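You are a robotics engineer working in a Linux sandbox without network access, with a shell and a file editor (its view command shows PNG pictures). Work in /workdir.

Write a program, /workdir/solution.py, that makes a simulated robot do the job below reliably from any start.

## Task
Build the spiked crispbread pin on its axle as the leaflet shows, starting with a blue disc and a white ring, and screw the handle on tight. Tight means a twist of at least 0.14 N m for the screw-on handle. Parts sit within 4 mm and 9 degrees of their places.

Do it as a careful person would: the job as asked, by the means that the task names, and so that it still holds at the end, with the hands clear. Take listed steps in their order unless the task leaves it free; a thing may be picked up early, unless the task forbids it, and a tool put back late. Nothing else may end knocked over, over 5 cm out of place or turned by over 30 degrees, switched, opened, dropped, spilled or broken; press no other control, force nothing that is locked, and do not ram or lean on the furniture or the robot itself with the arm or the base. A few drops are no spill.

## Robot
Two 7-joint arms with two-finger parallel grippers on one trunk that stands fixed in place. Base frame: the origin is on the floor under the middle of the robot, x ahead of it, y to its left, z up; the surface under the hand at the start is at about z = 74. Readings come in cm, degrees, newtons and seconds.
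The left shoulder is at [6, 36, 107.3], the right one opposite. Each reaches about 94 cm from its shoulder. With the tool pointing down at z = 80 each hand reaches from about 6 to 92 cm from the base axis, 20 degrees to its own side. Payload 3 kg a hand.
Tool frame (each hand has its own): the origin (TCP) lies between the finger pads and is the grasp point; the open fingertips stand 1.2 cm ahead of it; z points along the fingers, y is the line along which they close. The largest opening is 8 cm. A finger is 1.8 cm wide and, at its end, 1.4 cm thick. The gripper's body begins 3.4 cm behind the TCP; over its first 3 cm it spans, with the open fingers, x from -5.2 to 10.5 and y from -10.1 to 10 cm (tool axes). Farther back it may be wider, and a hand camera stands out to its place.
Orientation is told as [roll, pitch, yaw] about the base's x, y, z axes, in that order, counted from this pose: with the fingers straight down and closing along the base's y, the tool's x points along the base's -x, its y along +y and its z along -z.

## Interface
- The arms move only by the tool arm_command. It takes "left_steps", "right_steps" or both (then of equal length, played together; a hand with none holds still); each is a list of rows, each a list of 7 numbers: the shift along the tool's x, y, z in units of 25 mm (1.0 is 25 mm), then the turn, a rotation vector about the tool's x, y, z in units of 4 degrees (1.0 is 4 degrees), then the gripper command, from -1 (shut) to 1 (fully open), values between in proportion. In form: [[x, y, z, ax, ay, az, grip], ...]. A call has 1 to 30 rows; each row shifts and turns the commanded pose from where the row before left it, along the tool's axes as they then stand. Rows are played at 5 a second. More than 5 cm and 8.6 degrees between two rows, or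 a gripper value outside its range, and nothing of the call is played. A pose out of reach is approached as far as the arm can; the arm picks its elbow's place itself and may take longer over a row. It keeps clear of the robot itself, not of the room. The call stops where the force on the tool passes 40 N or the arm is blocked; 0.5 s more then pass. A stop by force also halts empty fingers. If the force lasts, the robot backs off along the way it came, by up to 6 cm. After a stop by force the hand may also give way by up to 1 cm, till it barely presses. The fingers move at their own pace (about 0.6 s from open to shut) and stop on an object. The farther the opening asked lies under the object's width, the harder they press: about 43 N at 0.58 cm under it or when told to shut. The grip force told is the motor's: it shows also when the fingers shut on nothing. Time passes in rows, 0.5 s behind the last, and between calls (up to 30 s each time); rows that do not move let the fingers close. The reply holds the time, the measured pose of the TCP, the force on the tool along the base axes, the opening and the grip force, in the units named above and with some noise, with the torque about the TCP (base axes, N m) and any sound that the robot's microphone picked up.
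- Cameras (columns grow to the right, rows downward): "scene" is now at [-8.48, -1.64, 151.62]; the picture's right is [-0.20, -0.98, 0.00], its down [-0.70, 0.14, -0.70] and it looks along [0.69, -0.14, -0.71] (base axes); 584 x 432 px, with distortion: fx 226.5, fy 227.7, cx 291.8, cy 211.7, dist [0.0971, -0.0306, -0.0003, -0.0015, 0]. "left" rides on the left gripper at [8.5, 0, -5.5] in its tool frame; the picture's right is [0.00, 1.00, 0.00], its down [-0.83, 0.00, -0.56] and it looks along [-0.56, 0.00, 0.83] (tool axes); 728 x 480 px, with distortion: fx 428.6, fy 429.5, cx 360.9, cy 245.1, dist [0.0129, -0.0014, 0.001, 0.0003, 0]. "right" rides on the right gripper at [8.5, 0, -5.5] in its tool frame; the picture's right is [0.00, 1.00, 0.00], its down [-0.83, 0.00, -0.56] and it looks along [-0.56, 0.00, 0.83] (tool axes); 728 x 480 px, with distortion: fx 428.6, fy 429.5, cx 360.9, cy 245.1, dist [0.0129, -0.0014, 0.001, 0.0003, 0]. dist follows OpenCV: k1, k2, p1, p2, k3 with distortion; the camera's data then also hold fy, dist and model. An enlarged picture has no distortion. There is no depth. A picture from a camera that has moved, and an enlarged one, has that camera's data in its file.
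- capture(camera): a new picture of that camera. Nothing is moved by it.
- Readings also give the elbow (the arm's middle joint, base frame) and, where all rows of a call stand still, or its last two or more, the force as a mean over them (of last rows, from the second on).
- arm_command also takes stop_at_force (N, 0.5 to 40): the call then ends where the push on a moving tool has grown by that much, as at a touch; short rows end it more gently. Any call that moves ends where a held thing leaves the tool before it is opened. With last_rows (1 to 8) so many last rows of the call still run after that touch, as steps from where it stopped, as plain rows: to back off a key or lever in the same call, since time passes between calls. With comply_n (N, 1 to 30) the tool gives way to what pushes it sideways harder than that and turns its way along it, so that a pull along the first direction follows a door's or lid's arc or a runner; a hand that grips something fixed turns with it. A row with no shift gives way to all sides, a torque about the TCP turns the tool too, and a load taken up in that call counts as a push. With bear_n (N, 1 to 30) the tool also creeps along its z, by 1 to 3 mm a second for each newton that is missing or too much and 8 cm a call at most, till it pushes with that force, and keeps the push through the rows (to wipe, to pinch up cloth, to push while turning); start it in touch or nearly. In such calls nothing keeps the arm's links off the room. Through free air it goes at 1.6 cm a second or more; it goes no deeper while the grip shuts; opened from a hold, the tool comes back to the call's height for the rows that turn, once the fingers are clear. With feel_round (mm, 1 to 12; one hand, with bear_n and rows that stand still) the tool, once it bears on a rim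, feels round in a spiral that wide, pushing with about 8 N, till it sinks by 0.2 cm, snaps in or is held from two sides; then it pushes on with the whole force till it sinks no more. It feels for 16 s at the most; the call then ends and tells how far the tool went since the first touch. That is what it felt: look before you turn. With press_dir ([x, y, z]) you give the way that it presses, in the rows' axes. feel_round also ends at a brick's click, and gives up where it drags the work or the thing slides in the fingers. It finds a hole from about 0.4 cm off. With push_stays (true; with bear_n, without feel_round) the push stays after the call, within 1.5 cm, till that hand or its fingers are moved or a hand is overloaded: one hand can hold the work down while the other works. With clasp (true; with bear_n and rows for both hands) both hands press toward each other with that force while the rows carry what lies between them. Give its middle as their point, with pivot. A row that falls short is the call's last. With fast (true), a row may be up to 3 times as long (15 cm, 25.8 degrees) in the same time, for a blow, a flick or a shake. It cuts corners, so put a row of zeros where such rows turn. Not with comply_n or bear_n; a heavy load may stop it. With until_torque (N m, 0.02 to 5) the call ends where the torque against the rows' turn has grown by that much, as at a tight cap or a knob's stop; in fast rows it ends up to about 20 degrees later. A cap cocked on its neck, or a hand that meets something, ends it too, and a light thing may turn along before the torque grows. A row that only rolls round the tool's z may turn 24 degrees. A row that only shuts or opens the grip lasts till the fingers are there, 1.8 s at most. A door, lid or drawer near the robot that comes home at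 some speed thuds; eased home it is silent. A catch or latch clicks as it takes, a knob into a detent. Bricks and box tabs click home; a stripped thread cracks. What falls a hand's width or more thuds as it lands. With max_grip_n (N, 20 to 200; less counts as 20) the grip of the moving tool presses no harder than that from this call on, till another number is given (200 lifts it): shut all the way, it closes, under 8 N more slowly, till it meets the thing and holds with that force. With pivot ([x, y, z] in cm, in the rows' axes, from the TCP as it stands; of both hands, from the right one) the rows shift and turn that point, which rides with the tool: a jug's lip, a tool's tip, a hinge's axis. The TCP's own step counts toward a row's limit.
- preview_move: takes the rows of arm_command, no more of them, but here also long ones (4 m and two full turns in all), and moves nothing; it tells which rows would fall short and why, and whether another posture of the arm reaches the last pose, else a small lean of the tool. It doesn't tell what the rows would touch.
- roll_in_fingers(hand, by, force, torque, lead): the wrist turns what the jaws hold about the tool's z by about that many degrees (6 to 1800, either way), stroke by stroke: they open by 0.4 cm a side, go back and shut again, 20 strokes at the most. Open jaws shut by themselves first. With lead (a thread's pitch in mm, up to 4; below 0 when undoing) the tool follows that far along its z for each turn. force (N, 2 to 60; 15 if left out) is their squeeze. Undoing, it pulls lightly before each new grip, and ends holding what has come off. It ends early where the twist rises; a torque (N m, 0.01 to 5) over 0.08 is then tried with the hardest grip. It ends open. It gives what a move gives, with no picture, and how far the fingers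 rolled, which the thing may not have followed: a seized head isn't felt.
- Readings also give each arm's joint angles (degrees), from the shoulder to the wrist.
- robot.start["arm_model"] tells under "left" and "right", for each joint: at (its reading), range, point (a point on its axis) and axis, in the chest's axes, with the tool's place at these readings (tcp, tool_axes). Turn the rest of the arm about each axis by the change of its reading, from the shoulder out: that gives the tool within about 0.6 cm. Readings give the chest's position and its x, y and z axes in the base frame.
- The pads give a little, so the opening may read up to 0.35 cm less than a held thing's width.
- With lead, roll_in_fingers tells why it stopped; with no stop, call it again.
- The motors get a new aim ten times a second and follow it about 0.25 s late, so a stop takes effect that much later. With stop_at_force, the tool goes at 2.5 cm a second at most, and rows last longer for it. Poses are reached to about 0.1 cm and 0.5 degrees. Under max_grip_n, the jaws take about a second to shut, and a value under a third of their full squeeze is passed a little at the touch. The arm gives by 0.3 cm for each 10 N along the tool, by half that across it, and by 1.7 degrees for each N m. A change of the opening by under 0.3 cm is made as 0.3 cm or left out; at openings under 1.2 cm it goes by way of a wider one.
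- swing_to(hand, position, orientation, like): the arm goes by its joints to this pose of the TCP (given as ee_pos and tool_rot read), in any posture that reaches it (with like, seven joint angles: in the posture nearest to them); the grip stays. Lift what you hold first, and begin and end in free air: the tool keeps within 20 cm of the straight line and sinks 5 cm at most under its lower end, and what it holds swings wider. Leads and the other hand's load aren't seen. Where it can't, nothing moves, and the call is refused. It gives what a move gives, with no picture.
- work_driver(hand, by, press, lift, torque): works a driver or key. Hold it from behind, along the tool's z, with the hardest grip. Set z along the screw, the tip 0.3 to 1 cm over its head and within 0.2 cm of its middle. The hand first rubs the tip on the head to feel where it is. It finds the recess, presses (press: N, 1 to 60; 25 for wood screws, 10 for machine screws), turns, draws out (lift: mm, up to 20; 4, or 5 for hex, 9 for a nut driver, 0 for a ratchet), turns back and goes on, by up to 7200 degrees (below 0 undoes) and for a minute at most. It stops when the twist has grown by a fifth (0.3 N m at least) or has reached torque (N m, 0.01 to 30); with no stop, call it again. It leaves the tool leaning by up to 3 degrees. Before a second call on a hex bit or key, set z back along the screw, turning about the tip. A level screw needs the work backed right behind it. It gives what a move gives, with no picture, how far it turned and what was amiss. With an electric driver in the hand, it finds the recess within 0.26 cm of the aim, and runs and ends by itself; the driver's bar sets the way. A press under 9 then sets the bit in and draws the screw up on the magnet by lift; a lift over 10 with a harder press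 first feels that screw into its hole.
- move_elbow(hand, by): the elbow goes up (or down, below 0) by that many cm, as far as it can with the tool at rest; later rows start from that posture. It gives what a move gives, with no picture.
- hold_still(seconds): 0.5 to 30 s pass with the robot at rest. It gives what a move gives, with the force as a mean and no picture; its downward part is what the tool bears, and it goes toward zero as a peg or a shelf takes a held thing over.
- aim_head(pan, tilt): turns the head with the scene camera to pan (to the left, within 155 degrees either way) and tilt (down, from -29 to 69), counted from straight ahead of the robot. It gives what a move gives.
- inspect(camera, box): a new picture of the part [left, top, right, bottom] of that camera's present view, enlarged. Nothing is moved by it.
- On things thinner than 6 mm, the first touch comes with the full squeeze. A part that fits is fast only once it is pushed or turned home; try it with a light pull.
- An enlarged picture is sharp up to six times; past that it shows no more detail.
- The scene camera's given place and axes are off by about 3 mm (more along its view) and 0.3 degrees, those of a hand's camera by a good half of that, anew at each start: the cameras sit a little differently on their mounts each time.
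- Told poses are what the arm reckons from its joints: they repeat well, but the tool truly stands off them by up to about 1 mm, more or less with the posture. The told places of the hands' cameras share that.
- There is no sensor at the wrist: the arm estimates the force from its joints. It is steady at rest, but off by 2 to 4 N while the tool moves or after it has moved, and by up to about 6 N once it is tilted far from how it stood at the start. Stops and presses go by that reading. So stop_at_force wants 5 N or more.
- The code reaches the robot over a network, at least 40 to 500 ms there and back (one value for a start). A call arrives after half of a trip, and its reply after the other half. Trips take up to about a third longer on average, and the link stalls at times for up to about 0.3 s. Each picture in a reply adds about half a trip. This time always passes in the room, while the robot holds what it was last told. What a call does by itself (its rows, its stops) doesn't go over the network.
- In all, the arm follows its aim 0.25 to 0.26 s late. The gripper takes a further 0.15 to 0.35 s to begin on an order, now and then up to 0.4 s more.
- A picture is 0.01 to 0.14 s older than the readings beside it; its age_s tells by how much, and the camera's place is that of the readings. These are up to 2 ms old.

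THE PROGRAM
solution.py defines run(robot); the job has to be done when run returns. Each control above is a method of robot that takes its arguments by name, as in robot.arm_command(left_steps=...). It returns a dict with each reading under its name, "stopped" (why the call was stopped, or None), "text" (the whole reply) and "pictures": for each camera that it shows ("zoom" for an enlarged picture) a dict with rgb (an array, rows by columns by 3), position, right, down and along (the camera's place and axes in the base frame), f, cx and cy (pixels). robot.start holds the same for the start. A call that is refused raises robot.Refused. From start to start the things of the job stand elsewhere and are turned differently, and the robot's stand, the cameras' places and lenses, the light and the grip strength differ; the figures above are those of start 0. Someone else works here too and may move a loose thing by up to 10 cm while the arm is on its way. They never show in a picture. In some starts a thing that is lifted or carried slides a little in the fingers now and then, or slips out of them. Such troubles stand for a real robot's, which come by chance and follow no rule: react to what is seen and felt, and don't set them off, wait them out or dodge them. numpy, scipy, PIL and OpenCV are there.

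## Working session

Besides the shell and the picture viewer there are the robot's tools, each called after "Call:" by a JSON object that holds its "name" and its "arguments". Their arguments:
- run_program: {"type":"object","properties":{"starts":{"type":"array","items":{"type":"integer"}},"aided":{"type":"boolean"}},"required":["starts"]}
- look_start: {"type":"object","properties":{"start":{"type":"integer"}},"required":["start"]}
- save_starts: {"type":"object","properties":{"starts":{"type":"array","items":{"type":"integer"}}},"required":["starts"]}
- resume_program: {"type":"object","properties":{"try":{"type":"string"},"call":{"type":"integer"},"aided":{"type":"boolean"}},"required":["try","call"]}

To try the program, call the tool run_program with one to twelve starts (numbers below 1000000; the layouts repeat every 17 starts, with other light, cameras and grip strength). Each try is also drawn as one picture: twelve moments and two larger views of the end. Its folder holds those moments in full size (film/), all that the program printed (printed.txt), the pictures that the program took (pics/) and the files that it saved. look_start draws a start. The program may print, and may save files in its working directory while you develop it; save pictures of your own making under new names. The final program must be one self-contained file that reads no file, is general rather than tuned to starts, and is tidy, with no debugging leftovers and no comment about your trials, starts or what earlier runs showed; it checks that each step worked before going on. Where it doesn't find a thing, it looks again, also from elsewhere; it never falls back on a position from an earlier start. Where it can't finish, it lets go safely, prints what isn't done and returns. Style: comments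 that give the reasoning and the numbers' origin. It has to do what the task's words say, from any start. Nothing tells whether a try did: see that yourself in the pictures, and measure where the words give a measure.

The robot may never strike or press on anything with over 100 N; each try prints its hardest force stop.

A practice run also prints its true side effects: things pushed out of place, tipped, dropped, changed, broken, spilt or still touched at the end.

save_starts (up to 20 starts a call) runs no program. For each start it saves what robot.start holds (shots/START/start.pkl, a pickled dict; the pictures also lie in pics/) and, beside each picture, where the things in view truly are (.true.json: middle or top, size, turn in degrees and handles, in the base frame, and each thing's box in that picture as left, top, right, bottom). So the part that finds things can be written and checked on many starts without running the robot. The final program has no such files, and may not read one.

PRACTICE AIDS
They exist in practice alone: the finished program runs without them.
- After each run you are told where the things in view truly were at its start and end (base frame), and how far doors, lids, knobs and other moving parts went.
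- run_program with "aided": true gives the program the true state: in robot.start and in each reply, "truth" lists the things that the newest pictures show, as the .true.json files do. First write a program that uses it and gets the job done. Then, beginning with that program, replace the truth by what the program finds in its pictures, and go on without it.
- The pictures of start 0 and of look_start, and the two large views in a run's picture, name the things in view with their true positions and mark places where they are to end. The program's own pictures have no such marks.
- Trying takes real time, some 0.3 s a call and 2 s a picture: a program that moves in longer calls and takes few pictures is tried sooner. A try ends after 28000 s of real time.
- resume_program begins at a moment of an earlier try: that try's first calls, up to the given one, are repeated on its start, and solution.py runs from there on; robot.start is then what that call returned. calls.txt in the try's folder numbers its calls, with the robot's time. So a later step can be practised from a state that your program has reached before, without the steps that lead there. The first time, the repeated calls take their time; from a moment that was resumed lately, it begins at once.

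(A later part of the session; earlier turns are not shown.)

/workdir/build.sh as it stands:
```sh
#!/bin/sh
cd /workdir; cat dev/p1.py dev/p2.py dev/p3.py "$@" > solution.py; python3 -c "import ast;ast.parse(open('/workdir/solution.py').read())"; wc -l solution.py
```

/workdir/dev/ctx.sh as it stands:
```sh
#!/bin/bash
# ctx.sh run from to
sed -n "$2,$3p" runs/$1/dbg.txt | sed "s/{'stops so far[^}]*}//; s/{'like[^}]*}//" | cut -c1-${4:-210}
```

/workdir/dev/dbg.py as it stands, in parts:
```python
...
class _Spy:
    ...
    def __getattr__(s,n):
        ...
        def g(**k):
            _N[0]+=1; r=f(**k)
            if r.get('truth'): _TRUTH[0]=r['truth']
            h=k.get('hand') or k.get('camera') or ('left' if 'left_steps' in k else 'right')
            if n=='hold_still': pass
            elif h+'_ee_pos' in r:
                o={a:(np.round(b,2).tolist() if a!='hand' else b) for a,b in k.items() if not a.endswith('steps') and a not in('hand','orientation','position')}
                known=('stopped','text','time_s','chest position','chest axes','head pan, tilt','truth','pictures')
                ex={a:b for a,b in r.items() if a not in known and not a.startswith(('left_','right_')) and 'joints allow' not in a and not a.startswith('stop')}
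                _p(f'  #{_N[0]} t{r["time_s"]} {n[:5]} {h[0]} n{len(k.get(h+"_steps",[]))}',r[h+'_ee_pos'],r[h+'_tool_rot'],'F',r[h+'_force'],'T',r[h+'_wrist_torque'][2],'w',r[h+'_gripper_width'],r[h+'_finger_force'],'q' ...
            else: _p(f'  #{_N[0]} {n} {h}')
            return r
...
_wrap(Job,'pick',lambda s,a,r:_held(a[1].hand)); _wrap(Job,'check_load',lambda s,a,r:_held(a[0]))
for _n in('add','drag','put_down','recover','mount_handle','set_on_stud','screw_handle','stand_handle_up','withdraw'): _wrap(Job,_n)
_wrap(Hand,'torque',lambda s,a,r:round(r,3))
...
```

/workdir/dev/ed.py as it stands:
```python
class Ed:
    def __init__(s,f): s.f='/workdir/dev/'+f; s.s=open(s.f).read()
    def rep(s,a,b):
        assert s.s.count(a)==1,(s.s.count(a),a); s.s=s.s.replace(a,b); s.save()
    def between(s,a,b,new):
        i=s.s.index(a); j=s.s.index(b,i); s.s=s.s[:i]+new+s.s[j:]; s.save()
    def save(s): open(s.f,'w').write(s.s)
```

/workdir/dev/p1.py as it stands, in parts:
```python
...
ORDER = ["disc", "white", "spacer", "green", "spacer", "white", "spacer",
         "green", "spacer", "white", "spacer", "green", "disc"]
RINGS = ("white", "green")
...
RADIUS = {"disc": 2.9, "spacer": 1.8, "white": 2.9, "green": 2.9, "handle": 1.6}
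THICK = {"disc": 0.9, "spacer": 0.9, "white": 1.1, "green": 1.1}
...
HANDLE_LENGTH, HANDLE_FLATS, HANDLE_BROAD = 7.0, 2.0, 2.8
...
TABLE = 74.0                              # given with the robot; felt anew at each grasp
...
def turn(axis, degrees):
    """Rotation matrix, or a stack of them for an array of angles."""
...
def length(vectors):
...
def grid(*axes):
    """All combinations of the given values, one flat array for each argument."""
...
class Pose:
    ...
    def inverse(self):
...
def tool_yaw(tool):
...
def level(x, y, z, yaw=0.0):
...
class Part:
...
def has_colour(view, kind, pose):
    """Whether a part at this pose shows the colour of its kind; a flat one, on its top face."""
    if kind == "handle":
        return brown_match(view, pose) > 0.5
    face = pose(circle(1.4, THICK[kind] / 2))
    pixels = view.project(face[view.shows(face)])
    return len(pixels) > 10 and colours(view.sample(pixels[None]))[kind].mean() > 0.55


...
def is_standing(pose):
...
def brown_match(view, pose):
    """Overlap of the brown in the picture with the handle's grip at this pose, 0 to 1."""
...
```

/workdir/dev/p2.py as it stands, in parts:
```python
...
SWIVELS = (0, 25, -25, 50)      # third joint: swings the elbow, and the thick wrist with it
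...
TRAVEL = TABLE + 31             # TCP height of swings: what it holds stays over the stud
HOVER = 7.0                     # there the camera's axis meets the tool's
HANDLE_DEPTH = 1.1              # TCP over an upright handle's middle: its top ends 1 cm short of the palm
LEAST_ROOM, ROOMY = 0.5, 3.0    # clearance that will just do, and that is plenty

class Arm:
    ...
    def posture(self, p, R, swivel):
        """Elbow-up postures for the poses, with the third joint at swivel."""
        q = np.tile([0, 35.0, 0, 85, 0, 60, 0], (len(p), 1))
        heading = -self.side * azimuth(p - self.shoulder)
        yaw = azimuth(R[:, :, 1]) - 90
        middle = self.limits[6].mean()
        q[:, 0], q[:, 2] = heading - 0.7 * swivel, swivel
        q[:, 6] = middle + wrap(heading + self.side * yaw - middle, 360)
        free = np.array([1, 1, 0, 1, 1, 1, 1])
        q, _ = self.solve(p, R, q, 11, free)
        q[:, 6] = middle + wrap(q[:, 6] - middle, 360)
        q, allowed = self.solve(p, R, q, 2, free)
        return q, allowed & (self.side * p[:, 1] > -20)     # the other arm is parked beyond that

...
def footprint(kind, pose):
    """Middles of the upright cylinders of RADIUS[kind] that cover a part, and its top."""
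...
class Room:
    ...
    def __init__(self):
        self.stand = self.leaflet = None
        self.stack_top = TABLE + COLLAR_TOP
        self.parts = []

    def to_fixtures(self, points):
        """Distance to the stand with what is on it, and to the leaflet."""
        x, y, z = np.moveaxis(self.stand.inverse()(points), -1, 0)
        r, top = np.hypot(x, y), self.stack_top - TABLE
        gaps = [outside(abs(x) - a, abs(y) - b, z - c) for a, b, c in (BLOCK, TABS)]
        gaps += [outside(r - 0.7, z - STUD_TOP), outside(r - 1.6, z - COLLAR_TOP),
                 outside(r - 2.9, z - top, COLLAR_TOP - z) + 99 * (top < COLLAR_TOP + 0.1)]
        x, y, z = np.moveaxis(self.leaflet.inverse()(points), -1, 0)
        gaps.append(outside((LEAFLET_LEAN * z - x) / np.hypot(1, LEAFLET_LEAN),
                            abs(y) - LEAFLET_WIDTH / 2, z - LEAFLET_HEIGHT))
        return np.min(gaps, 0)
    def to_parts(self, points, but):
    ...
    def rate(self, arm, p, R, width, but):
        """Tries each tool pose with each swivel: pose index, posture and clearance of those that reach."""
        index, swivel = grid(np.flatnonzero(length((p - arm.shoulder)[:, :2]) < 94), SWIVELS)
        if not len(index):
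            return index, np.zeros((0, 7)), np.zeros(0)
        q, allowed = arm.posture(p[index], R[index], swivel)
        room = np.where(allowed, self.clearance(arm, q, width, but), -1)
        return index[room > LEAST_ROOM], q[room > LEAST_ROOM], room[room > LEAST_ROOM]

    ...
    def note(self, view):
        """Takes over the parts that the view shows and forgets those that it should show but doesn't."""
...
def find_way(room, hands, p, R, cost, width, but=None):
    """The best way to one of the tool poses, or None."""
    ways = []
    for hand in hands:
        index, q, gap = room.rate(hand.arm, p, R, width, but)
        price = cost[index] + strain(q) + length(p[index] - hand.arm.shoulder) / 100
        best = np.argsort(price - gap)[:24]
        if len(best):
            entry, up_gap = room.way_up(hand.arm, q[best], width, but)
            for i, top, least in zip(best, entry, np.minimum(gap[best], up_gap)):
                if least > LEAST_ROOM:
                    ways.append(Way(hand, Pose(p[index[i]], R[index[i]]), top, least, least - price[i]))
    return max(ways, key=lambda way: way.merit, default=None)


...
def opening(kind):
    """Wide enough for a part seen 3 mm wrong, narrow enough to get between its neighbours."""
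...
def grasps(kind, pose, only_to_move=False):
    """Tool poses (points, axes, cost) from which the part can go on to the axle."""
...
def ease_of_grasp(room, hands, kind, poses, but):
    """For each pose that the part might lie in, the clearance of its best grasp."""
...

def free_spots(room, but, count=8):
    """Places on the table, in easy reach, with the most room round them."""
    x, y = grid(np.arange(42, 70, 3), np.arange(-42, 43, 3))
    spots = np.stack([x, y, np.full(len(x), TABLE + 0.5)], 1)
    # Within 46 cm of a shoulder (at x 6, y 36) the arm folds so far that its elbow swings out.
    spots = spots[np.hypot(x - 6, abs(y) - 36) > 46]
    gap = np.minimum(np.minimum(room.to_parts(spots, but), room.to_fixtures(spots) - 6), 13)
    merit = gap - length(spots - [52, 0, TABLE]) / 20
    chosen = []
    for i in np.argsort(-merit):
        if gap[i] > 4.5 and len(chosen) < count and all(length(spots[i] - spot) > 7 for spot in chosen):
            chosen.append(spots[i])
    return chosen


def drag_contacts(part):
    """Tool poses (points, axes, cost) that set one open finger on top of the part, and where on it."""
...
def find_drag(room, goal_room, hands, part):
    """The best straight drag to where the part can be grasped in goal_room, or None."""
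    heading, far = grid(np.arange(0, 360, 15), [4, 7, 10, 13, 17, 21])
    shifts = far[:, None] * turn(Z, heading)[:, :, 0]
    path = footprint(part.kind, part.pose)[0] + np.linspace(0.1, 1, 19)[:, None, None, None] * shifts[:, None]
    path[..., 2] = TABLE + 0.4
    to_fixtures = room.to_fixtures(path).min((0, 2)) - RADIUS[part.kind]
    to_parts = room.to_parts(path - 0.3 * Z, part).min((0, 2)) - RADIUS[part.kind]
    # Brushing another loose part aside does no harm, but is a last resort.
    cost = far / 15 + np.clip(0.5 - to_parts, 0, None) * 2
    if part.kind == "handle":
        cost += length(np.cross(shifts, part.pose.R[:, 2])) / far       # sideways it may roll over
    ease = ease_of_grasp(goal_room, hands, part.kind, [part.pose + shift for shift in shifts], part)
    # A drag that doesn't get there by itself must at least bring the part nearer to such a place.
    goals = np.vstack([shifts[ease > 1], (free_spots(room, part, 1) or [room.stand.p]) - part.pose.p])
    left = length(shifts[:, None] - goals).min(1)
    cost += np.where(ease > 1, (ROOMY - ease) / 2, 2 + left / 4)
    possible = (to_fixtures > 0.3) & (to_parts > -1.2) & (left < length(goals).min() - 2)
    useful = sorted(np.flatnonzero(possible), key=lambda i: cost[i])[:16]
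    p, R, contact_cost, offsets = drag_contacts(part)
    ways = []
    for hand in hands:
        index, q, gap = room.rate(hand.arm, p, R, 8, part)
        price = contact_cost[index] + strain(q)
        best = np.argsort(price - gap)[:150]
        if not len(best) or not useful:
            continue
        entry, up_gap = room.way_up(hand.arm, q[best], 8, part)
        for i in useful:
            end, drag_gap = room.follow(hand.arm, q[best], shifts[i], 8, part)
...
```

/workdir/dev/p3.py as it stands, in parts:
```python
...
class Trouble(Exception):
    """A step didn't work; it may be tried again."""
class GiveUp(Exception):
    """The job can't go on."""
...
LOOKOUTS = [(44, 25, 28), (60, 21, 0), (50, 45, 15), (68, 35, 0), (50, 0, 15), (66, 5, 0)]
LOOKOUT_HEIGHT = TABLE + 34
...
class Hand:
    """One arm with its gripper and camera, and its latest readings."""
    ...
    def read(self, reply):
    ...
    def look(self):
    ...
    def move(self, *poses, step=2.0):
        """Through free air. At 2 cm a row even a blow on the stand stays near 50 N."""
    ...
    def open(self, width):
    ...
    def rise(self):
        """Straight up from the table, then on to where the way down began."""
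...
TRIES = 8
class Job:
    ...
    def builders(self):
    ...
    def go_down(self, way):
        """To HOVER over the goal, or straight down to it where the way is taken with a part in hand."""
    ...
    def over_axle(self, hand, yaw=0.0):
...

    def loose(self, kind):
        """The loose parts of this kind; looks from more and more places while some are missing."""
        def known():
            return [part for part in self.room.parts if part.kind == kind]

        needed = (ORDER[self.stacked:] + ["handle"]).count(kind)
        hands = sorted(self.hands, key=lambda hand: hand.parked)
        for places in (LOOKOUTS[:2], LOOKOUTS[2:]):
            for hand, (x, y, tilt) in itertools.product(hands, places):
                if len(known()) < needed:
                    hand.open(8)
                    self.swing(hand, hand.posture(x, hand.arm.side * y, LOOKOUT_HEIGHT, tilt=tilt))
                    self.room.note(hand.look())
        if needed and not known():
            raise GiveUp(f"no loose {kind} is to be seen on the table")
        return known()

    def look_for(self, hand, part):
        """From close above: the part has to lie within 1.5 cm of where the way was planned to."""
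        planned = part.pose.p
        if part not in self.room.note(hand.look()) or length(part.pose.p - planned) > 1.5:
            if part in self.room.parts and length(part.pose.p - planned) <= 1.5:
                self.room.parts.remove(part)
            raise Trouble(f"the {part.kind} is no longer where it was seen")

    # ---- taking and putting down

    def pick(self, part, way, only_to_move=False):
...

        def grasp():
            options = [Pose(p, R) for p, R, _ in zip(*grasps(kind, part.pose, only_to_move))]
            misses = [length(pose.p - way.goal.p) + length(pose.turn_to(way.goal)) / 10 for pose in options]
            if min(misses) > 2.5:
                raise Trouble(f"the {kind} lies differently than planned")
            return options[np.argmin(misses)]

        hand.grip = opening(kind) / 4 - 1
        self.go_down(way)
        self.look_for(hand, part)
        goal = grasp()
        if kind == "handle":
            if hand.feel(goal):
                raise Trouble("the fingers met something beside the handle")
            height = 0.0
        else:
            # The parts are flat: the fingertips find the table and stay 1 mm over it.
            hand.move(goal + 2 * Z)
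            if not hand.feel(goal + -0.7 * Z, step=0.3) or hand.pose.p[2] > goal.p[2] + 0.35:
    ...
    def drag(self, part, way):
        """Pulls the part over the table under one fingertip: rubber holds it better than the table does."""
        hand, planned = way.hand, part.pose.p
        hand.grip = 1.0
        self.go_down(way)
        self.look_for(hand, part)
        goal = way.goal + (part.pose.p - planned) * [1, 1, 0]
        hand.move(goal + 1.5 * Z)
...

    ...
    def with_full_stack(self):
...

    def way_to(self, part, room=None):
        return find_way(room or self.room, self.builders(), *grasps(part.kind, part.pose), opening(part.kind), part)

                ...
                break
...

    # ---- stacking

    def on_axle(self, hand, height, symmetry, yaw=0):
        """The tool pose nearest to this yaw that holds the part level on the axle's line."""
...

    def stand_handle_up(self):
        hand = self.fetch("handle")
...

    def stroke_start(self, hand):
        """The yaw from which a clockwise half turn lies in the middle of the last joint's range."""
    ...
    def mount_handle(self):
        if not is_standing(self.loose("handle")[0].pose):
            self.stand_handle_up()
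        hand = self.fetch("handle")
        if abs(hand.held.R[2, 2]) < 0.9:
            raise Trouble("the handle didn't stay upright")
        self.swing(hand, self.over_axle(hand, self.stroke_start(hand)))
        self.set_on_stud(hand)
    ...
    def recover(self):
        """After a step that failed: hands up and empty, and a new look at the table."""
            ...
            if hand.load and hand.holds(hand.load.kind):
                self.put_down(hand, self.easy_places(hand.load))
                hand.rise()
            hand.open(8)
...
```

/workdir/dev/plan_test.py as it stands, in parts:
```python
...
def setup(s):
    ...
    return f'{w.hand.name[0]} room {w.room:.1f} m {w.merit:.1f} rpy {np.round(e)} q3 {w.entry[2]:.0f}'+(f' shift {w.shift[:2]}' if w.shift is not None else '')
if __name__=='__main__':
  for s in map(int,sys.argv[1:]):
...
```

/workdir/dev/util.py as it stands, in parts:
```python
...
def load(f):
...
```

```bash
cd /workdir && cat > /tmp/e2.py <<'E'
import sys; sys.path.insert(0,'/workdir/dev')
from ed import Ed
e=Ed('p1.py')
e.rep('return brown_match(view, pose) > 0.5','return brown_match(view, pose) > 0.6')
e=Ed('p2.py')
e.rep('''LEAST_ROOM, ROOMY = 0.5, 3.0    # clearance that will just do, and that is plenty''',
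'''LEAST_ROOM, FAIR_ROOM, ROOMY = 0.5, 1.2, 3.0    # clearance that will just do, will do, is plenty''')
e.rep('''        self.parts = []

    def to_fixtures''','''        self.parts = []
        self.failed = []        # tool poses at which a step went wrong

    def setbacks(self, p, R):
        """How often a step went wrong at about these tool poses: within 4 cm and 25 degrees."""
        count = np.zeros(len(p))
        for pose in self.failed:
            cosine = ((R * pose.R).sum((1, 2)) - 1) / 2
            count += (length(p - pose.p) < 4) & (cosine > np.cos(np.radians(25)))
        return count

    def to_fixtures''')
e.rep('''        """Tries each tool pose with each swivel: pose index, posture and clearance of those that reach."""
        index, swivel = grid(np.flatnonzero(length((p - arm.shoulder)[:, :2]) < 94), SWIVELS)
''','''        """Tries each tool pose with each swivel: pose index, posture and clearance of those that reach."""
        hopeful = (length((p - arm.shoulder)[:, :2]) < 94) & (self.setbacks(p, R) < 3)
        index, swivel = grid(np.flatnonzero(hopeful), SWIVELS)
''')
e.rep('''    ways = []
    for hand in hands:
        index, q, gap = room.rate(hand.arm, p, R, width, but)
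        price = cost[index]''','''    ways, cost = [], cost + room.setbacks(p, R)
    for hand in hands:
        index, q, gap = room.rate(hand.arm, p, R, width, but)
        price = cost[index]''')
e.between('def free_spots(','    gap = np.minimum(np.minimum(room.to_parts(spots','''def free_spots(room, hands, but, count=8):
    """Places on the table that all these hands reach easily, with the most room round them."""
    x, y = grid(np.arange(42, 76, 2), np.arange(-44, 45, 2))
    spots = np.stack([x, y, np.full(len(x), TABLE + 0.5)], 1)
    for hand in hands:
        # Nearer than 50 cm an arm folds so far that its elbow swings out; beyond 74 it can't rise straight.
        reach = length((spots - hand.arm.shoulder)[:, :2])
        spots = spots[(reach > 50) & (reach < 74) & (hand.arm.side * spots[:, 1] > ACROSS + 3)]
''')
e.rep('''(self.side * p[:, 1] > -20)     # the other arm is parked beyond that''','''(self.side * p[:, 1] > ACROSS)''')
e.rep('''HOVER = 7.0 ''','''ACROSS = -20                    # a hand's y toward its own side: the other arm is parked beyond that
HOVER = 7.0 ''')
e.rep('''    heading, far = grid(np.arange(0, 360, 15), [4, 7''','''    if part.kind == "handle" and is_standing(part.pose):
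        return None
    heading, far = grid(np.arange(0, 360, 15), [4, 7''')
e.rep('''(free_spots(room, part, 1) or [room.stand.p])''','''(free_spots(room, hands, part, 1) or [room.stand.p])''')
e.rep('''    p, R, contact_cost, offsets = drag_contacts(part)
''','''    p, R, contact_cost, offsets = drag_contacts(part)
    contact_cost = contact_cost + room.setbacks(p, R)
''')
e=Ed('p3.py')
e.between('    def loose(self, kind):','    def look_for(','''    def loose(self, kind):
        """The loose parts of this kind; looks from more and more places while some are missing."""
        def known():
            return [part for part in self.room.parts if part.kind == kind]

        needed = (ORDER[self.stacked:] + ["handle"]).count(kind)
        hands = sorted(self.hands, key=lambda hand: hand.parked)
        for places in (LOOKOUTS[:2], LOOKOUTS[2:]):
            for hand, (x, y, tilt) in itertools.product(hands, places):
                if len(known()) < needed:
                    hand.open(8)
                    self.swing(hand, hand.posture(x, hand.arm.side * y, LOOKOUT_HEIGHT, tilt=tilt))
                    self.room.note(hand.look())
        return known()

''')
e.rep('''        hand.grip = opening(kind) / 4 - 1
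        self.go_down(way)
''','''        hand.grip = opening(kind) / 4 - 1
        self.room.failed.append(way.goal)       # until it has worked
        self.go_down(way)
''')
e.rep('''        self.room.parts.remove(part)
        hand.rise()
''','''        self.room.parts.remove(part)
        self.room.failed.pop()
        hand.rise()
''')
e.rep('''        hand.grip = 1.0
        self.go_down(way)
''','''        hand.grip = 1.0
        self.room.failed.append(way.goal)       # until it has worked
        self.go_down(way)
''')
e.rep('''        self.room.note(hand.look())
        hand.move(goal + HOVER * Z)
''','''        self.room.note(hand.look())
        hand.move(goal + HOVER * Z)
        if all(length(other.pose.p - planned) > 1.5 for other in self.room.parts):
            self.room.failed.pop()
''')
e.between('    def way_to(self, part, room=None):','    # ---- stacking','''    def way_to(self, part):
        return find_way(self.room, self.builders(), *grasps(part.kind, part.pose), opening(part.kind), part)

    def way_to_carry(self, part, room):
        return find_way(room, self.hands, *grasps(part.kind, part.pose, True), opening(part.kind), part)

    def way_to_shift(self, part):
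        """A way to carry the part elsewhere or, where that is tight, to drag it."""
        way = self.way_to_carry(part, self.room)
        if way and way.room > 1.5:
            return way
        drag = find_drag(self.room, self.with_full_stack(), self.hands, part)
        return max(filter(None, (way, drag)), key=lambda option: option.merit, default=None)

    def easy_places(self, hand, pose):
        """Free places for the hand's load to rest like this pose, from which a builder can take it well."""
        spots = free_spots(self.room, [hand] if hand.axle else [hand, self.builders()[0]], None)
        poses = [Pose(np.append(spot[:2], pose.p[2]), turn(Z, yaw) @ pose.R)
                 for spot in spots for yaw in range(0, 360, 30)]
        ease = ease_of_grasp(self.with_full_stack(), self.builders(), hand.load.kind, poses, None)
        return [pose for pose, value in zip(poses, ease) if value > min(2.2, ease.max() - 0.3)]

    def shift(self, part, way):
        if way.shift is not None:
            self.drag(part, way)
        else:
            self.pick(part, way, only_to_move=True)
            self.put_down(way.hand, self.easy_places(way.hand, part.pose))

    def open_up(self):
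        """Parts behind the axle or at the end of the reach are moved now, while the axle is slim."""
        def awkward(part):
            way = self.way_to_carry(part, self.with_full_stack())
            return not way or way.room < FAIR_ROOM

        failures = 0
        for _ in ORDER:
            parts = [part for kind in RADIUS for part in self.loose(kind)]
            best = None
            for part in filter(awkward, sorted(parts, key=lambda part: part.pose.p[0])):
                way = self.way_to_shift(part)
                if way and (not best or way.merit > best[1].merit):
                    best = part, way
                if best and best[1].merit > 0.5:
                    break
            if not best or failures > 2:
                return
            try:
                self.shift(*best)
            except Trouble as trouble:
                print(f"Trying again: {trouble}.")
                failures += 1
                self.recover()

    def fetch(self, kind):
        """Takes a part of this kind with a hand that reaches the axle; returns that hand.
        Where that would be tight or out of reach, the part is first brought into the open."""
        def best(parts, planner):
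            options = [(part, way) for part in parts if (way := planner(part))]
            return max(options, key=lambda option: option[1].merit - 0.3 * option[1].hand.parked,
                       default=(None, None))

        for _ in range(TRIES):
            parts = self.loose(kind)
            if not parts:
                raise GiveUp(f"no loose {kind} is to be seen on the table")
            part, way = best(parts, self.way_to)
            if not way or way.room < FAIR_ROOM:
                other, detour = best(parts, self.way_to_shift)
                if detour and (not way or detour.room > way.room + 0.3):
                    self.shift(other, detour)
                    continue
            if not way:
                break
            self.pick(part, way)
            return way.hand
        raise GiveUp(f"no {kind} can be reached")

''')
e.between('    def stand_handle_up(self):','    def stroke_start(','')
e.rep('''        if not is_standing(self.loose("handle")[0].pose):
            self.stand_handle_up()
        hand = self.fetch("handle")
        if abs(hand.held.R[2, 2]) < 0.9:
            raise Trouble("the handle didn't stay upright")
''','''        """A lying handle is first stood on its ferrule, so that it can be taken from above."""
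        hand = self.fetch("handle")
        if not is_standing(hand.load.pose):
            self.put_down(hand, self.easy_places(hand, level(0, 0, TABLE + HANDLE_LENGTH / 2)))
            hand = self.fetch("handle")
        if not is_standing(hand.load.pose):
            raise Trouble("the handle didn't stay upright")
''')
e.rep('''                self.put_down(hand, self.easy_places(hand.load))
''','''                self.put_down(hand, self.easy_places(hand, hand.load.pose) + [hand.load.pose])
''')
e=Ed('dbg.py')
e.rep("'stand_handle_up',","")
e.rep("(r['stopped'] or '')[:90]","(r['stopped'] or '')[:400 if 'limit' in (r['stopped'] or '') else 70]")
E
python3 /tmp/e2.py && cat > dev/sim_job.py <<'E'
# planner-only run of the whole job with ideal execution; optional random nudges of the parts
exec(open('/workdir/dev/plan_test.py').read().split("if __name__")[0]); exec(open('/workdir/dev/p3.py').read())
class H:
    def __init__(s,h): s.name,s.arm=h.name,h.arm; s.parked=True; s.load=s.held=s.axle=None
    posture=Hand.posture
class Sim(Job):
    def __init__(s,n,seed):
        s.room,hs=setup(n); s.hands=[H(h) for h in hs]; s.stacked=0; s.log=[]; s.minroom=9
        rng=np.random.default_rng(seed*100+n)
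        if seed:
            for p in s.room.parts:
                if rng.random()<.4:
                    for _ in range(50):
                        d=rng.uniform(3,10)*turn(Z,rng.uniform(0,360))[:,0]; po=Pose(p.pose.p+d,turn(Z,rng.uniform(-40,40))@p.pose.R); f=footprint(p.kind,po)[0]*[1,1,0]+74.3*Z
                        if min(s.room.to_parts(f,p).min(),s.room.to_fixtures(f).min())>RADIUS[p.kind]+.7 and po.p[0]<p.pose.p[0]+3 and po.p[0]>38 and abs(po.p[1])<52: p.pose=po; break
        for h in s.hands:
            q=s.over_axle(h)
            if q is not None and q[3]>=45: h.axle=s.room.stand
    def use(s,w):
        s.minroom=min(s.minroom,w.room)
        for h in s.hands: h.parked=h is not w.hand
    def loose(s,k): return [p for p in s.room.parts if p.kind==k]
    def pick(s,part,way,only_to_move=False):
        s.use(way); way.hand.load=part; way.hand.held=way.goal.inverse()@part.pose; s.room.parts.remove(part); s.log.append(f'{way.hand.name[0].upper()}{part.kind[0]}')
    def put_down(s,hand,places):
        kind=hand.load.kind; tools=[p@hand.held.inverse() for p in places]
        way=find_way(s.room,[hand],np.array([t.p for t in tools]),np.array([t.R for t in tools]),np.arange(len(tools))/len(tools),opening(kind)) if tools else None
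        if not way: raise GiveUp(f'no room for {kind} ({len(places)} places)')
        s.use(way); pl=way.goal@hand.held; s.room.parts.append(Part(kind,pl,1)); hand.load=None; s.log[-1]+=f'>({pl.p[0]:.0f},{pl.p[1]:.0f})'
    def drag(s,part,way):
        s.use(way); part.pose=part.pose+way.shift; s.log.append(f'~{part.kind[0]}{length(way.shift):.0f}')
    def swing(s,hand,q): assert q is not None
    def set_on_stud(s,h): pass
    def add(s,k):
        s.open_up(); h=s.fetch(k); yaw=tool_yaw(s.on_axle(h,0,90 if k in RINGS else 5)); s.swing(h,s.over_axle(h,yaw)); h.load=None; s.stacked+=1; s.room.stack_top+=THICK[k]
for a in sys.argv[1:]:
    n,seed=(list(map(int,a.split(':')))+[0])[:2]; j=Sim(n,seed); t=time.time()
    try:
        for k in ORDER: j.add(k)
        j.mount_handle(); res='ok'
    except (GiveUp,Trouble) as e: res=f'FAIL {e} '+str([(p.kind,(p.pose.p-j.room.stand.p)[:2].round()) for p in j.room.parts if p.kind in str(e)])
    print(a,len(j.builders()),res,f'room {j.minroom:.1f} {time.time()-t:.0f}s',' '.join(x for x in j.log if len(x)>2),flush=True)
E
export OMP_NUM_THREADS=1 OPENBLAS_NUM_THREADS=1; (python3 dev/sim_job.py 0 1 2 3 4 5 6 7 8 > /tmp/o1.txt 2>&1 & python3 dev/sim_job.py 9 10 11 12 13 14 15 16 > /tmp/o2.txt 2>&1; wait); cat /tmp/o1.txt /tmp/o2.txt
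```

```text
0 1 ok room 0.8 62s ~s4 ~s7 ~g10 ~g4 ~g4 Ls>(50,0) Ld>(50,0) Rh>(50,0)
1 2 ok room 1.3 40s ~d7 Rh>(42,4)
2 2 ok room 2.6 38s ~s7 Rh>(42,16) Rh>(56,-32)
3 2 ok room 3.0 51s ~s4 ~w7 ~d10 Rh>(48,0) Rh>(48,0)
4 2 ok room 2.2 59s ~w4 ~s10 ~s4 ~d4 Rh>(44,-0)
5 2 ok room 1.6 45s Rs>(42,16) ~w13 Lh>(50,12) Lh>(50,12)
6 1 ok room 1.2 54s Rs>(42,0) ~w4 ~d4 ~g4 ~s17 Rs>(48,0) Rw>(48,0) Rs>(48,0) Rh>(48,0) Lh>(48,0)
7 2 ok room 1.3 47s ~g13 ~g4 ~w4 Lh>(46,2)
8 2 ok room 2.1 35s ~s10 Lh>(42,-14) Rh>(42,14)
9 2 ok room 1.3 37s ~s7 Lh>(56,16) Lh>(50,12)
10 2 ok room 2.1 38s ~w7 ~h21 Rh>(44,0)
11 2 ok room 1.7 43s ~w4 ~g7 ~g4 Rh>(48,-0) Lh>(48,0)
12 2 ok room 1.7 43s ~w7 Rs>(42,16) Lg>(56,42) Rh>(42,10) Lh>(52,16)
13 2 ok room 1.5 24s Rh>(54,-20)
14 2 ok room 1.6 47s ~w7 ~s7 Rh>(42,14) Lh>(42,-14)
15 2 ok room 1.9 36s ~g7 Rs>(70,-44) ~h21 Lh>(50,12)
16 2 ok room 1.7 71s ~s7 ~s4 ~g4 ~g7 ~g17 Rh>(48,0)
```

```bash
cd /workdir && export OMP_NUM_THREADS=1 OPENBLAS_NUM_THREADS=1; (python3 dev/sim_job.py $(for i in $(seq 0 16); do echo $i:1; done) > /tmp/o1.txt 2>&1 & python3 dev/sim_job.py $(for i in $(seq 0 16); do echo $i:2; done) > /tmp/o2.txt 2>&1 &) ; ./build.sh dev/dbg.py; python3 -c "import ast;ast.parse(open('solution.py').read())"; python3 -m pyflakes solution.py 2>&1 | head
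```

```text
1692 solution.py
python3.13: No module named pyflakes
```

Call:
{"name": "run_program", "arguments": {"starts": [19,23,3,9,11,13,14,15], "aided": true}}

```text
start 19: the program ran to its end; ended at 915 s after 481 calls; force stops 0; side effects: none; picture: runs/015_start19/film.png
truly, at the start (base frame, cm): end disc middle [41.8, 10.9, 74.4], turned -128.0 degrees; white spiked ring middle [53.8, 10.5, 74.5], turned -162.0 degrees; ring spacer middle [68.8, -4.4, 74.4], turned 101.0 degrees; green spiked ring middle [56.6, 24.1, 74.5], turned 9.0 degrees; ring spacer middle [55.5, -27.0, 74.4], turned -2.0 degrees; white spiked ring middle [62.2, -42.1, 74.5], turned 6.0 degrees; ring spacer middle [69.8, 8.7, 74.4], turned -82.0 degrees; green spiked ring middle [63.4, -15.8, 74.5], turned 94.0 degrees; ring spacer middle [71.4, -18.6, 74.4], turned -12.0 degrees; white spiked ring middle [67.1, -28.1, 74.5], turned -148.0 degrees; ring spacer middle [61.8, 7.8, 74.4], turned -113.0 degrees; green spiked ring middle [45.8, 23.1, 74.5], turned 170.0 degrees; end disc middle [49.2, -14.3, 74.4], turned 133.0 degrees; screw-on handle middle [72.4, -10.9, 75.5], turned 175.0 degrees; pin axle middle [57.0, -5.0, 85.4], turned -90.0 degrees; crispbread pin leaflet middle [88.6, -5.8, 87.3], turned -94.0 degrees
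truly, at the end (base frame, cm): end disc middle [56.9, -5.0, 82.2], turned -133.0 degrees; white spiked ring middle [57.0, -5.0, 87.2], turned -92.0 degrees; green spiked ring middle [57.0, -5.0, 85.2], turned -1.0 degrees; white spiked ring middle [57.0, -5.0, 83.2], turned -3.0 degrees; green spiked ring middle [57.0, -5.0, 93.1], turned -93.0 degrees; white spiked ring middle [57.0, -5.0, 91.1], turned 180.0 degrees; green spiked ring middle [57.0, -5.0, 89.2], turned 177.0 degrees; end disc middle [57.0, -4.9, 94.1], turned 114.0 degrees; screw-on handle middle [57.0, -5.0, 98.3], turned -17.0 degrees
Trying again: the left arm finds no way.
Done: 13 parts are on the axle and the handle took a twist of 0.30 N m.
calls 481 wall 1838s cpu 87s

start 23: the program ran to its end; ended at 1161 s after 538 calls; force stops 0; side effects: none; picture: runs/015_start23/film.png
truly, at the start (base frame, cm): end disc middle [85.2, 46.2, 74.4], turned -169.0 degrees; white spiked ring middle [84.4, -17.1, 74.5], turned 144.0 degrees; ring spacer middle [89.0, -9.0, 74.4], turned 159.0 degrees; green spiked ring middle [71.2, 29.6, 74.5], turned -43.0 degrees; ring spacer middle [67.5, -31.4, 74.4], turned 126.0 degrees; white spiked ring middle [70.3, -9.8, 74.5], turned -59.0 degrees; ring spacer middle [79.0, -4.4, 74.4], turned -134.0 degrees; green spiked ring middle [56.5, 23.9, 74.5], turned -155.0 degrees; ring spacer middle [68.7, 14.2, 74.4], turned 167.0 degrees; white spiked ring middle [54.2, 13.3, 74.5], turned -41.0 degrees; ring spacer middle [76.6, 20.4, 74.4], turned 23.0 degrees; green spiked ring middle [85.5, 26.0, 74.5], turned -172.0 degrees; end disc middle [59.0, 0.0, 74.4], turned 130.0 degrees; screw-on handle middle [59.2, -34.4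, 75.5], turned 30.0 degrees; pin axle middle [72.0, 5.0, 85.4], turned -90.0 degrees
truly, at the end (base frame, cm): end disc middle [71.9, 5.1, 94.1], turned -173.0 degrees; white spiked ring middle [72.0, 5.0, 91.1], turned 178.0 degrees; green spiked ring middle [72.0, 5.0, 89.2], turned -3.0 degrees; white spiked ring middle [72.0, 5.0, 87.2], turned -92.0 degrees; green spiked ring middle [72.0, 5.0, 85.2], turned 178.0 degrees; white spiked ring middle [72.0, 5.0, 83.2], turned -3.0 degrees; green spiked ring middle [72.0, 5.0, 93.1], turned 177.0 degrees; end disc middle [72.0, 5.0, 82.2], turned 129.0 degrees; screw-on handle middle [72.0, 5.0, 98.3], turned 17.0 degrees
Done: 13 parts are on the axle and the handle took a twist of 0.39 N m.
calls 538 wall 1960s cpu 120s

start 3: the program ran to its end; ended at 949 s after 469 calls; force stops 0; side effects: none; picture: runs/015_start3/film.png
truly, at the start (base frame, cm): end disc middle [69.3, 30.6, 74.4], turned 76.0 degrees; white spiked ring middle [73.0, 17.2, 74.5], turned -171.0 degrees; ring spacer middle [83.1, 23.4, 74.4], turned -176.0 degrees; green spiked ring middle [64.5, 18.9, 74.5], turned 105.0 degrees; ring spacer middle [79.3, -11.4, 74.4], turned -93.0 degrees; white spiked ring middle [57.2, -20.7, 74.5], turned 178.0 degrees; ring spacer middle [63.7, -2.1, 74.4], turned 175.0 degrees; green spiked ring middle [54.3, 26.2, 74.5], turned -56.0 degrees; ring spacer middle [64.0, -28.6, 74.4], turned -150.0 degrees; white spiked ring middle [85.6, 10.4, 74.5], turned 179.0 degrees; ring spacer middle [69.1, -14.2, 74.4], turned -110.0 degrees; green spiked ring middle [52.4, 4.7, 74.5], turned 79.0 degrees; end disc middle [92.2, -34.1, 74.4], turned 77.0 degrees; screw-on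 handle middle [80.8, -20.7, 75.5], turned 126.0 degrees; pin axle middle [72.0, 0.0, 85.4], turned -90.0 degrees
truly, at the end (base frame, cm): end disc middle [72.0, -0.1, 94.1], turned 73.0 degrees; white spiked ring middle [72.0, 0.0, 87.2], turned 177.0 degrees; green spiked ring middle [72.0, 0.0, 89.2], turned 88.0 degrees; white spiked ring middle [72.0, 0.0, 83.2], turned 178.0 degrees; green spiked ring middle [72.0, 0.0, 93.1], turned -93.0 degrees; white spiked ring middle [72.0, 0.0, 91.1], turned 178.0 degrees; green spiked ring middle [72.0, 0.0, 85.2], turned 88.0 degrees; end disc middle [71.9, 0.0, 82.2], turned 92.0 degrees; screw-on handle middle [72.0, 0.0, 98.3], turned -19.0 degrees
Done: 13 parts are on the axle and the handle took a twist of 0.26 N m.
calls 469 wall 1769s cpu 101s

start 9: the program ran to its end; ended at 864 s after 467 calls; force stops 2, the hardest at 40 N; side effects: none; picture: runs/015_start9/film.png
truly, at the start (base frame, cm): end disc middle [63.4, 7.8, 74.4], turned 109.0 degrees; white spiked ring middle [74.0, -25.8, 74.5], turned 145.0 degrees; ring spacer middle [73.9, -14.8, 74.4], turned 3.0 degrees; green spiked ring middle [44.9, -4.1, 74.5], turned -162.0 degrees; ring spacer middle [55.8, -17.6, 74.4], turned 126.0 degrees; white spiked ring middle [55.5, -38.4, 74.5], turned 39.0 degrees; ring spacer middle [69.0, 33.1, 74.4], turned -154.0 degrees; green spiked ring middle [73.6, 15.0, 74.5], turned 115.0 degrees; ring spacer middle [52.6, -28.8, 74.4], turned -86.0 degrees; white spiked ring middle [82.0, -36.0, 74.5], turned 84.0 degrees; ring spacer middle [60.8, 21.1, 74.4], turned -10.0 degrees; green spiked ring middle [47.9, 7.4, 74.5], turned 124.0 degrees; end disc middle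 [70.0, -37.3, 74.4], turned 123.0 degrees; screw-on handle middle [46.5, -15.4, 75.5], turned -46.0 degrees; pin axle middle [62.0, -10.0, 85.4], turned -90.0 degrees
truly, at the end (base frame, cm): end disc middle [62.0, -10.0, 94.1], turned 105.0 degrees; white spiked ring middle [62.0, -10.0, 83.2], turned 176.0 degrees; green spiked ring middle [62.0, -10.0, 85.2], turned 176.0 degrees; white spiked ring middle [62.0, -10.0, 87.2], turned 85.0 degrees; ring spacer middle [61.9, -10.0, 86.2], turned -161.0 degrees; green spiked ring middle [62.0, -10.0, 93.1], turned 86.0 degrees; white spiked ring middle [62.0, -10.0, 91.1], turned -7.0 degrees; ring spacer middle [62.0, -10.0, 84.2], turned -11.0 degrees; green spiked ring middle [62.0, -10.0, 89.2], turned 85.0 degrees; end disc middle [62.0, -10.1, 82.2], turned 120.0 degrees; screw-on handle middle [62.0, -10.0, 98.3], turned 3.0 degrees
Trying again: the spacer isn't between the fingers.
Done: 13 parts are on the axle and the handle took a twist of 0.39 N m.
calls 467 wall 1809s cpu 81s

start 11: the program ran to its end; ended at 1017 s after 458 calls; force stops 0; side effects: none; picture: runs/015_start11/film.png
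truly, at the start (base frame, cm): end disc middle [81.5, 15.8, 74.4], turned -7.0 degrees; white spiked ring middle [54.6, 0.1, 74.5], turned -107.0 degrees; ring spacer middle [77.4, 24.9, 74.4], turned 158.0 degrees; green spiked ring middle [54.5, 29.0, 74.5], turned 175.0 degrees; ring spacer middle [72.4, -19.3, 74.4], turned 115.0 degrees; white spiked ring middle [77.8, -27.5, 74.5], turned -86.0 degrees; ring spacer middle [83.4, 37.6, 74.4], turned -65.0 degrees; green spiked ring middle [83.0, -10.5, 74.5], turned 128.0 degrees; ring spacer middle [57.0, -24.6, 74.4], turned 15.0 degrees; white spiked ring middle [72.9, -10.1, 74.5], turned -121.0 degrees; ring spacer middle [62.6, 3.2, 74.4], turned -65.0 degrees; green spiked ring middle [85.6, 25.4, 74.5], turned -44.0 degrees; end disc middle [75.5, -36.2, 74.4], turned 53.0 degrees; screw-on handle middle [87.2, -29.6, 75.5], turned 63.0 degrees; pin axle middle [72.0, 0.0, 85.4], turned -90.0 degrees
truly, at the end (base frame, cm): end disc middle [72.0, -0.1, 82.2], turned -10.0 degrees; white spiked ring middle [72.0, 0.0, 83.2], turned -92.0 degrees; green spiked ring middle [72.0, 0.0, 85.2], turned -180.0 degrees; white spiked ring middle [72.0, 0.0, 87.2], turned -93.0 degrees; green spiked ring middle [72.0, 0.0, 89.2], turned 86.0 degrees; white spiked ring middle [72.0, 0.0, 91.1], turned 177.0 degrees; end disc middle [72.0, 0.0, 94.1], turned 49.0 degrees; screw-on handle middle [72.0, 0.0, 98.3], turned 161.0 degrees
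Done: 13 parts are on the axle and the handle took a twist of 0.47 N m.
calls 458 wall 1874s cpu 86s

start 13: the program ran to its end; ended at 1079 s after 672 calls; force stops 1, the hardest at 40 N; side effects: none; picture: runs/015_start13/film.png
truly, at the start (base frame, cm): end disc middle [63.6, 38.7, 74.4], turned -164.0 degrees; white spiked ring middle [42.4, -8.8, 74.5], turned 20.0 degrees; ring spacer middle [70.2, -2.7, 74.4], turned -122.0 degrees; green spiked ring middle [49.7, 38.4, 74.5], turned 165.0 degrees; ring spacer middle [77.4, -4.4, 74.4], turned -150.0 degrees; white spiked ring middle [47.3, -18.7, 74.5], turned -146.0 degrees; ring spacer middle [47.8, 21.7, 74.4], turned 122.0 degrees; green spiked ring middle [53.4, -1.8, 74.5], turned -98.0 degrees; ring spacer middle [73.5, -20.9, 74.4], turned -50.0 degrees; white spiked ring middle [44.8, 10.9, 74.5], turned -118.0 degrees; ring spacer middle [57.5, 19.6, 74.4], turned 17.0 degrees; green spiked ring middle [70.5, 17.6, 74.5], turned -130.0 degrees; end disc middle [63.0, -16.1, 74.4], turned 155.0 degrees; screw-on handle middle [72.7, -12.2, 75.5], turned -178.0 degrees; pin axle middle [62.0, 5.0, 85.4], turned -90.0 degrees
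truly, at the end (base frame, cm): end disc middle [62.0, 5.1, 94.1], turned -168.0 degrees; white spiked ring middle [62.0, 5.0, 87.2], turned -4.0 degrees; green spiked ring middle [62.0, 5.0, 85.2], turned 175.0 degrees; white spiked ring middle [62.0, 5.0, 91.1], turned 178.0 degrees; green spiked ring middle [62.0, 5.0, 93.1], turned -94.0 degrees; white spiked ring middle [62.0, 5.0, 83.2], turned -93.0 degrees; green spiked ring middle [62.0, 5.0, 89.2], turned 173.0 degrees; end disc middle [62.0, 5.0, 82.2], turned 171.0 degrees; screw-on handle middle [62.0, 5.0, 98.3], turned -10.0 degrees
Done: 13 parts are on the axle and the handle took a twist of 0.45 N m.
calls 672 wall 3063s cpu 57s

start 14: the program ran to its end; ended at 932 s after 501 calls; force stops 0; side effects: none; picture: runs/015_start14/film.png
truly, at the start (base frame, cm): end disc middle [66.9, 13.8, 74.4], turned -162.0 degrees; white spiked ring middle [46.7, -20.9, 74.5], turned 174.0 degrees; ring spacer middle [46.5, 2.0, 74.4], turned 85.0 degrees; green spiked ring middle [76.4, 13.1, 74.5], turned -136.0 degrees; ring spacer middle [81.1, -6.6, 74.4], turned -111.0 degrees; white spiked ring middle [63.0, -13.0, 74.5], turned -106.0 degrees; ring spacer middle [54.6, 7.4, 74.4], turned 144.0 degrees; green spiked ring middle [38.9, 26.6, 74.5], turned 150.0 degrees; ring spacer middle [61.1, -21.1, 74.4], turned 54.0 degrees; white spiked ring middle [71.4, -2.7, 74.5], turned -159.0 degrees; ring spacer middle [48.1, 12.0, 74.4], turned -101.0 degrees; green spiked ring middle [73.4, 37.2, 74.5], turned -6.0 degrees; end disc middle [50.8, -35.9, 74.4], turned 36.0 degrees; screw-on handle middle [71.6, -25.8, 75.5], turned 8.0 degrees; pin axle middle [62.0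, 0.0, 85.4], turned -90.0 degrees
truly, at the end (base frame, cm): end disc middle [61.9, -0.1, 94.1], turned 165.0 degrees; white spiked ring middle [62.0, 0.0, 87.2], turned 177.0 degrees; green spiked ring middle [62.0, 0.0, 89.2], turned 178.0 degrees; white spiked ring middle [62.0, 0.0, 83.2], turned 177.0 degrees; green spiked ring middle [62.0, 0.0, 93.1], turned 178.0 degrees; white spiked ring middle [62.0, 0.0, 91.1], turned -92.0 degrees; ring spacer middle [61.8, 0.1, 88.2], turned -103.0 degrees; green spiked ring middle [62.0, 0.0, 85.2], turned -3.0 degrees; end disc middle [62.1, 0.0, 82.2], turned 34.0 degrees; screw-on handle middle [62.0, 0.0, 98.3], turned 10.0 degrees
Done: 13 parts are on the axle and the handle took a twist of 0.38 N m.
calls 501 wall 2068s cpu 88s

start 15: the program ran to its end; ended at 941 s after 517 calls; force stops 1, the hardest at 40 N; side effects: none; picture: runs/015_start15/film.png
truly, at the start (base frame, cm): end disc middle [58.7, 19.8, 74.4], turned 31.0 degrees; white spiked ring middle [46.2, -43.7, 74.5], turned 113.0 degrees; ring spacer middle [79.3, -8.9, 74.4], turned -22.0 degrees; green spiked ring middle [39.3, 6.4, 74.5], turned -94.0 degrees; ring spacer middle [58.2, -40.7, 74.4], turned 114.0 degrees; white spiked ring middle [44.7, -15.4, 74.5], turned 84.0 degrees; ring spacer middle [53.3, 2.3, 74.4], turned 140.0 degrees; green spiked ring middle [71.5, 17.9, 74.5], turned 137.0 degrees; ring spacer middle [78.3, -34.8, 74.4], turned 26.0 degrees; white spiked ring middle [65.8, -28.6, 74.5], turned 14.0 degrees; ring spacer middle [64.5, 8.9, 74.4], turned 105.0 degrees; green spiked ring middle [74.7, -15.6, 74.5], turned -1.0 degrees; end disc middle [40.0, -32.6, 74.4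], turned -150.0 degrees; screw-on handle middle [69.6, -4.2, 75.5], turned -29.0 degrees; pin axle middle [62.0, -10.0, 85.4], turned -90.0 degrees
truly, at the end (base frame, cm): end disc middle [62.0, -10.0, 82.2], turned 27.0 degrees; white spiked ring middle [62.0, -10.0, 91.1], turned 85.0 degrees; green spiked ring middle [62.0, -10.0, 89.2], turned -94.0 degrees; white spiked ring middle [62.0, -10.0, 83.2], turned 85.0 degrees; ring spacer middle [62.0, -10.1, 84.2], turned 137.0 degrees; green spiked ring middle [62.0, -10.0, 85.2], turned 176.0 degrees; white spiked ring middle [62.0, -10.0, 87.2], turned -4.0 degrees; ring spacer middle [61.9, -10.0, 86.2], turned 101.0 degrees; green spiked ring middle [62.0, -10.0, 93.1], turned -3.0 degrees; end disc middle [62.0, -10.0, 94.1], turned -154.0 degrees; screw-on handle middle [62.0, -10.0, 98.3], turned 3.0 degrees
Trying again: the right arm finds no way.
Trying again: the right arm finds no way.
Done: 13 parts are on the axle and the handle took a twist of 0.40 N m.
calls 517 wall 1808s cpu 92s
```

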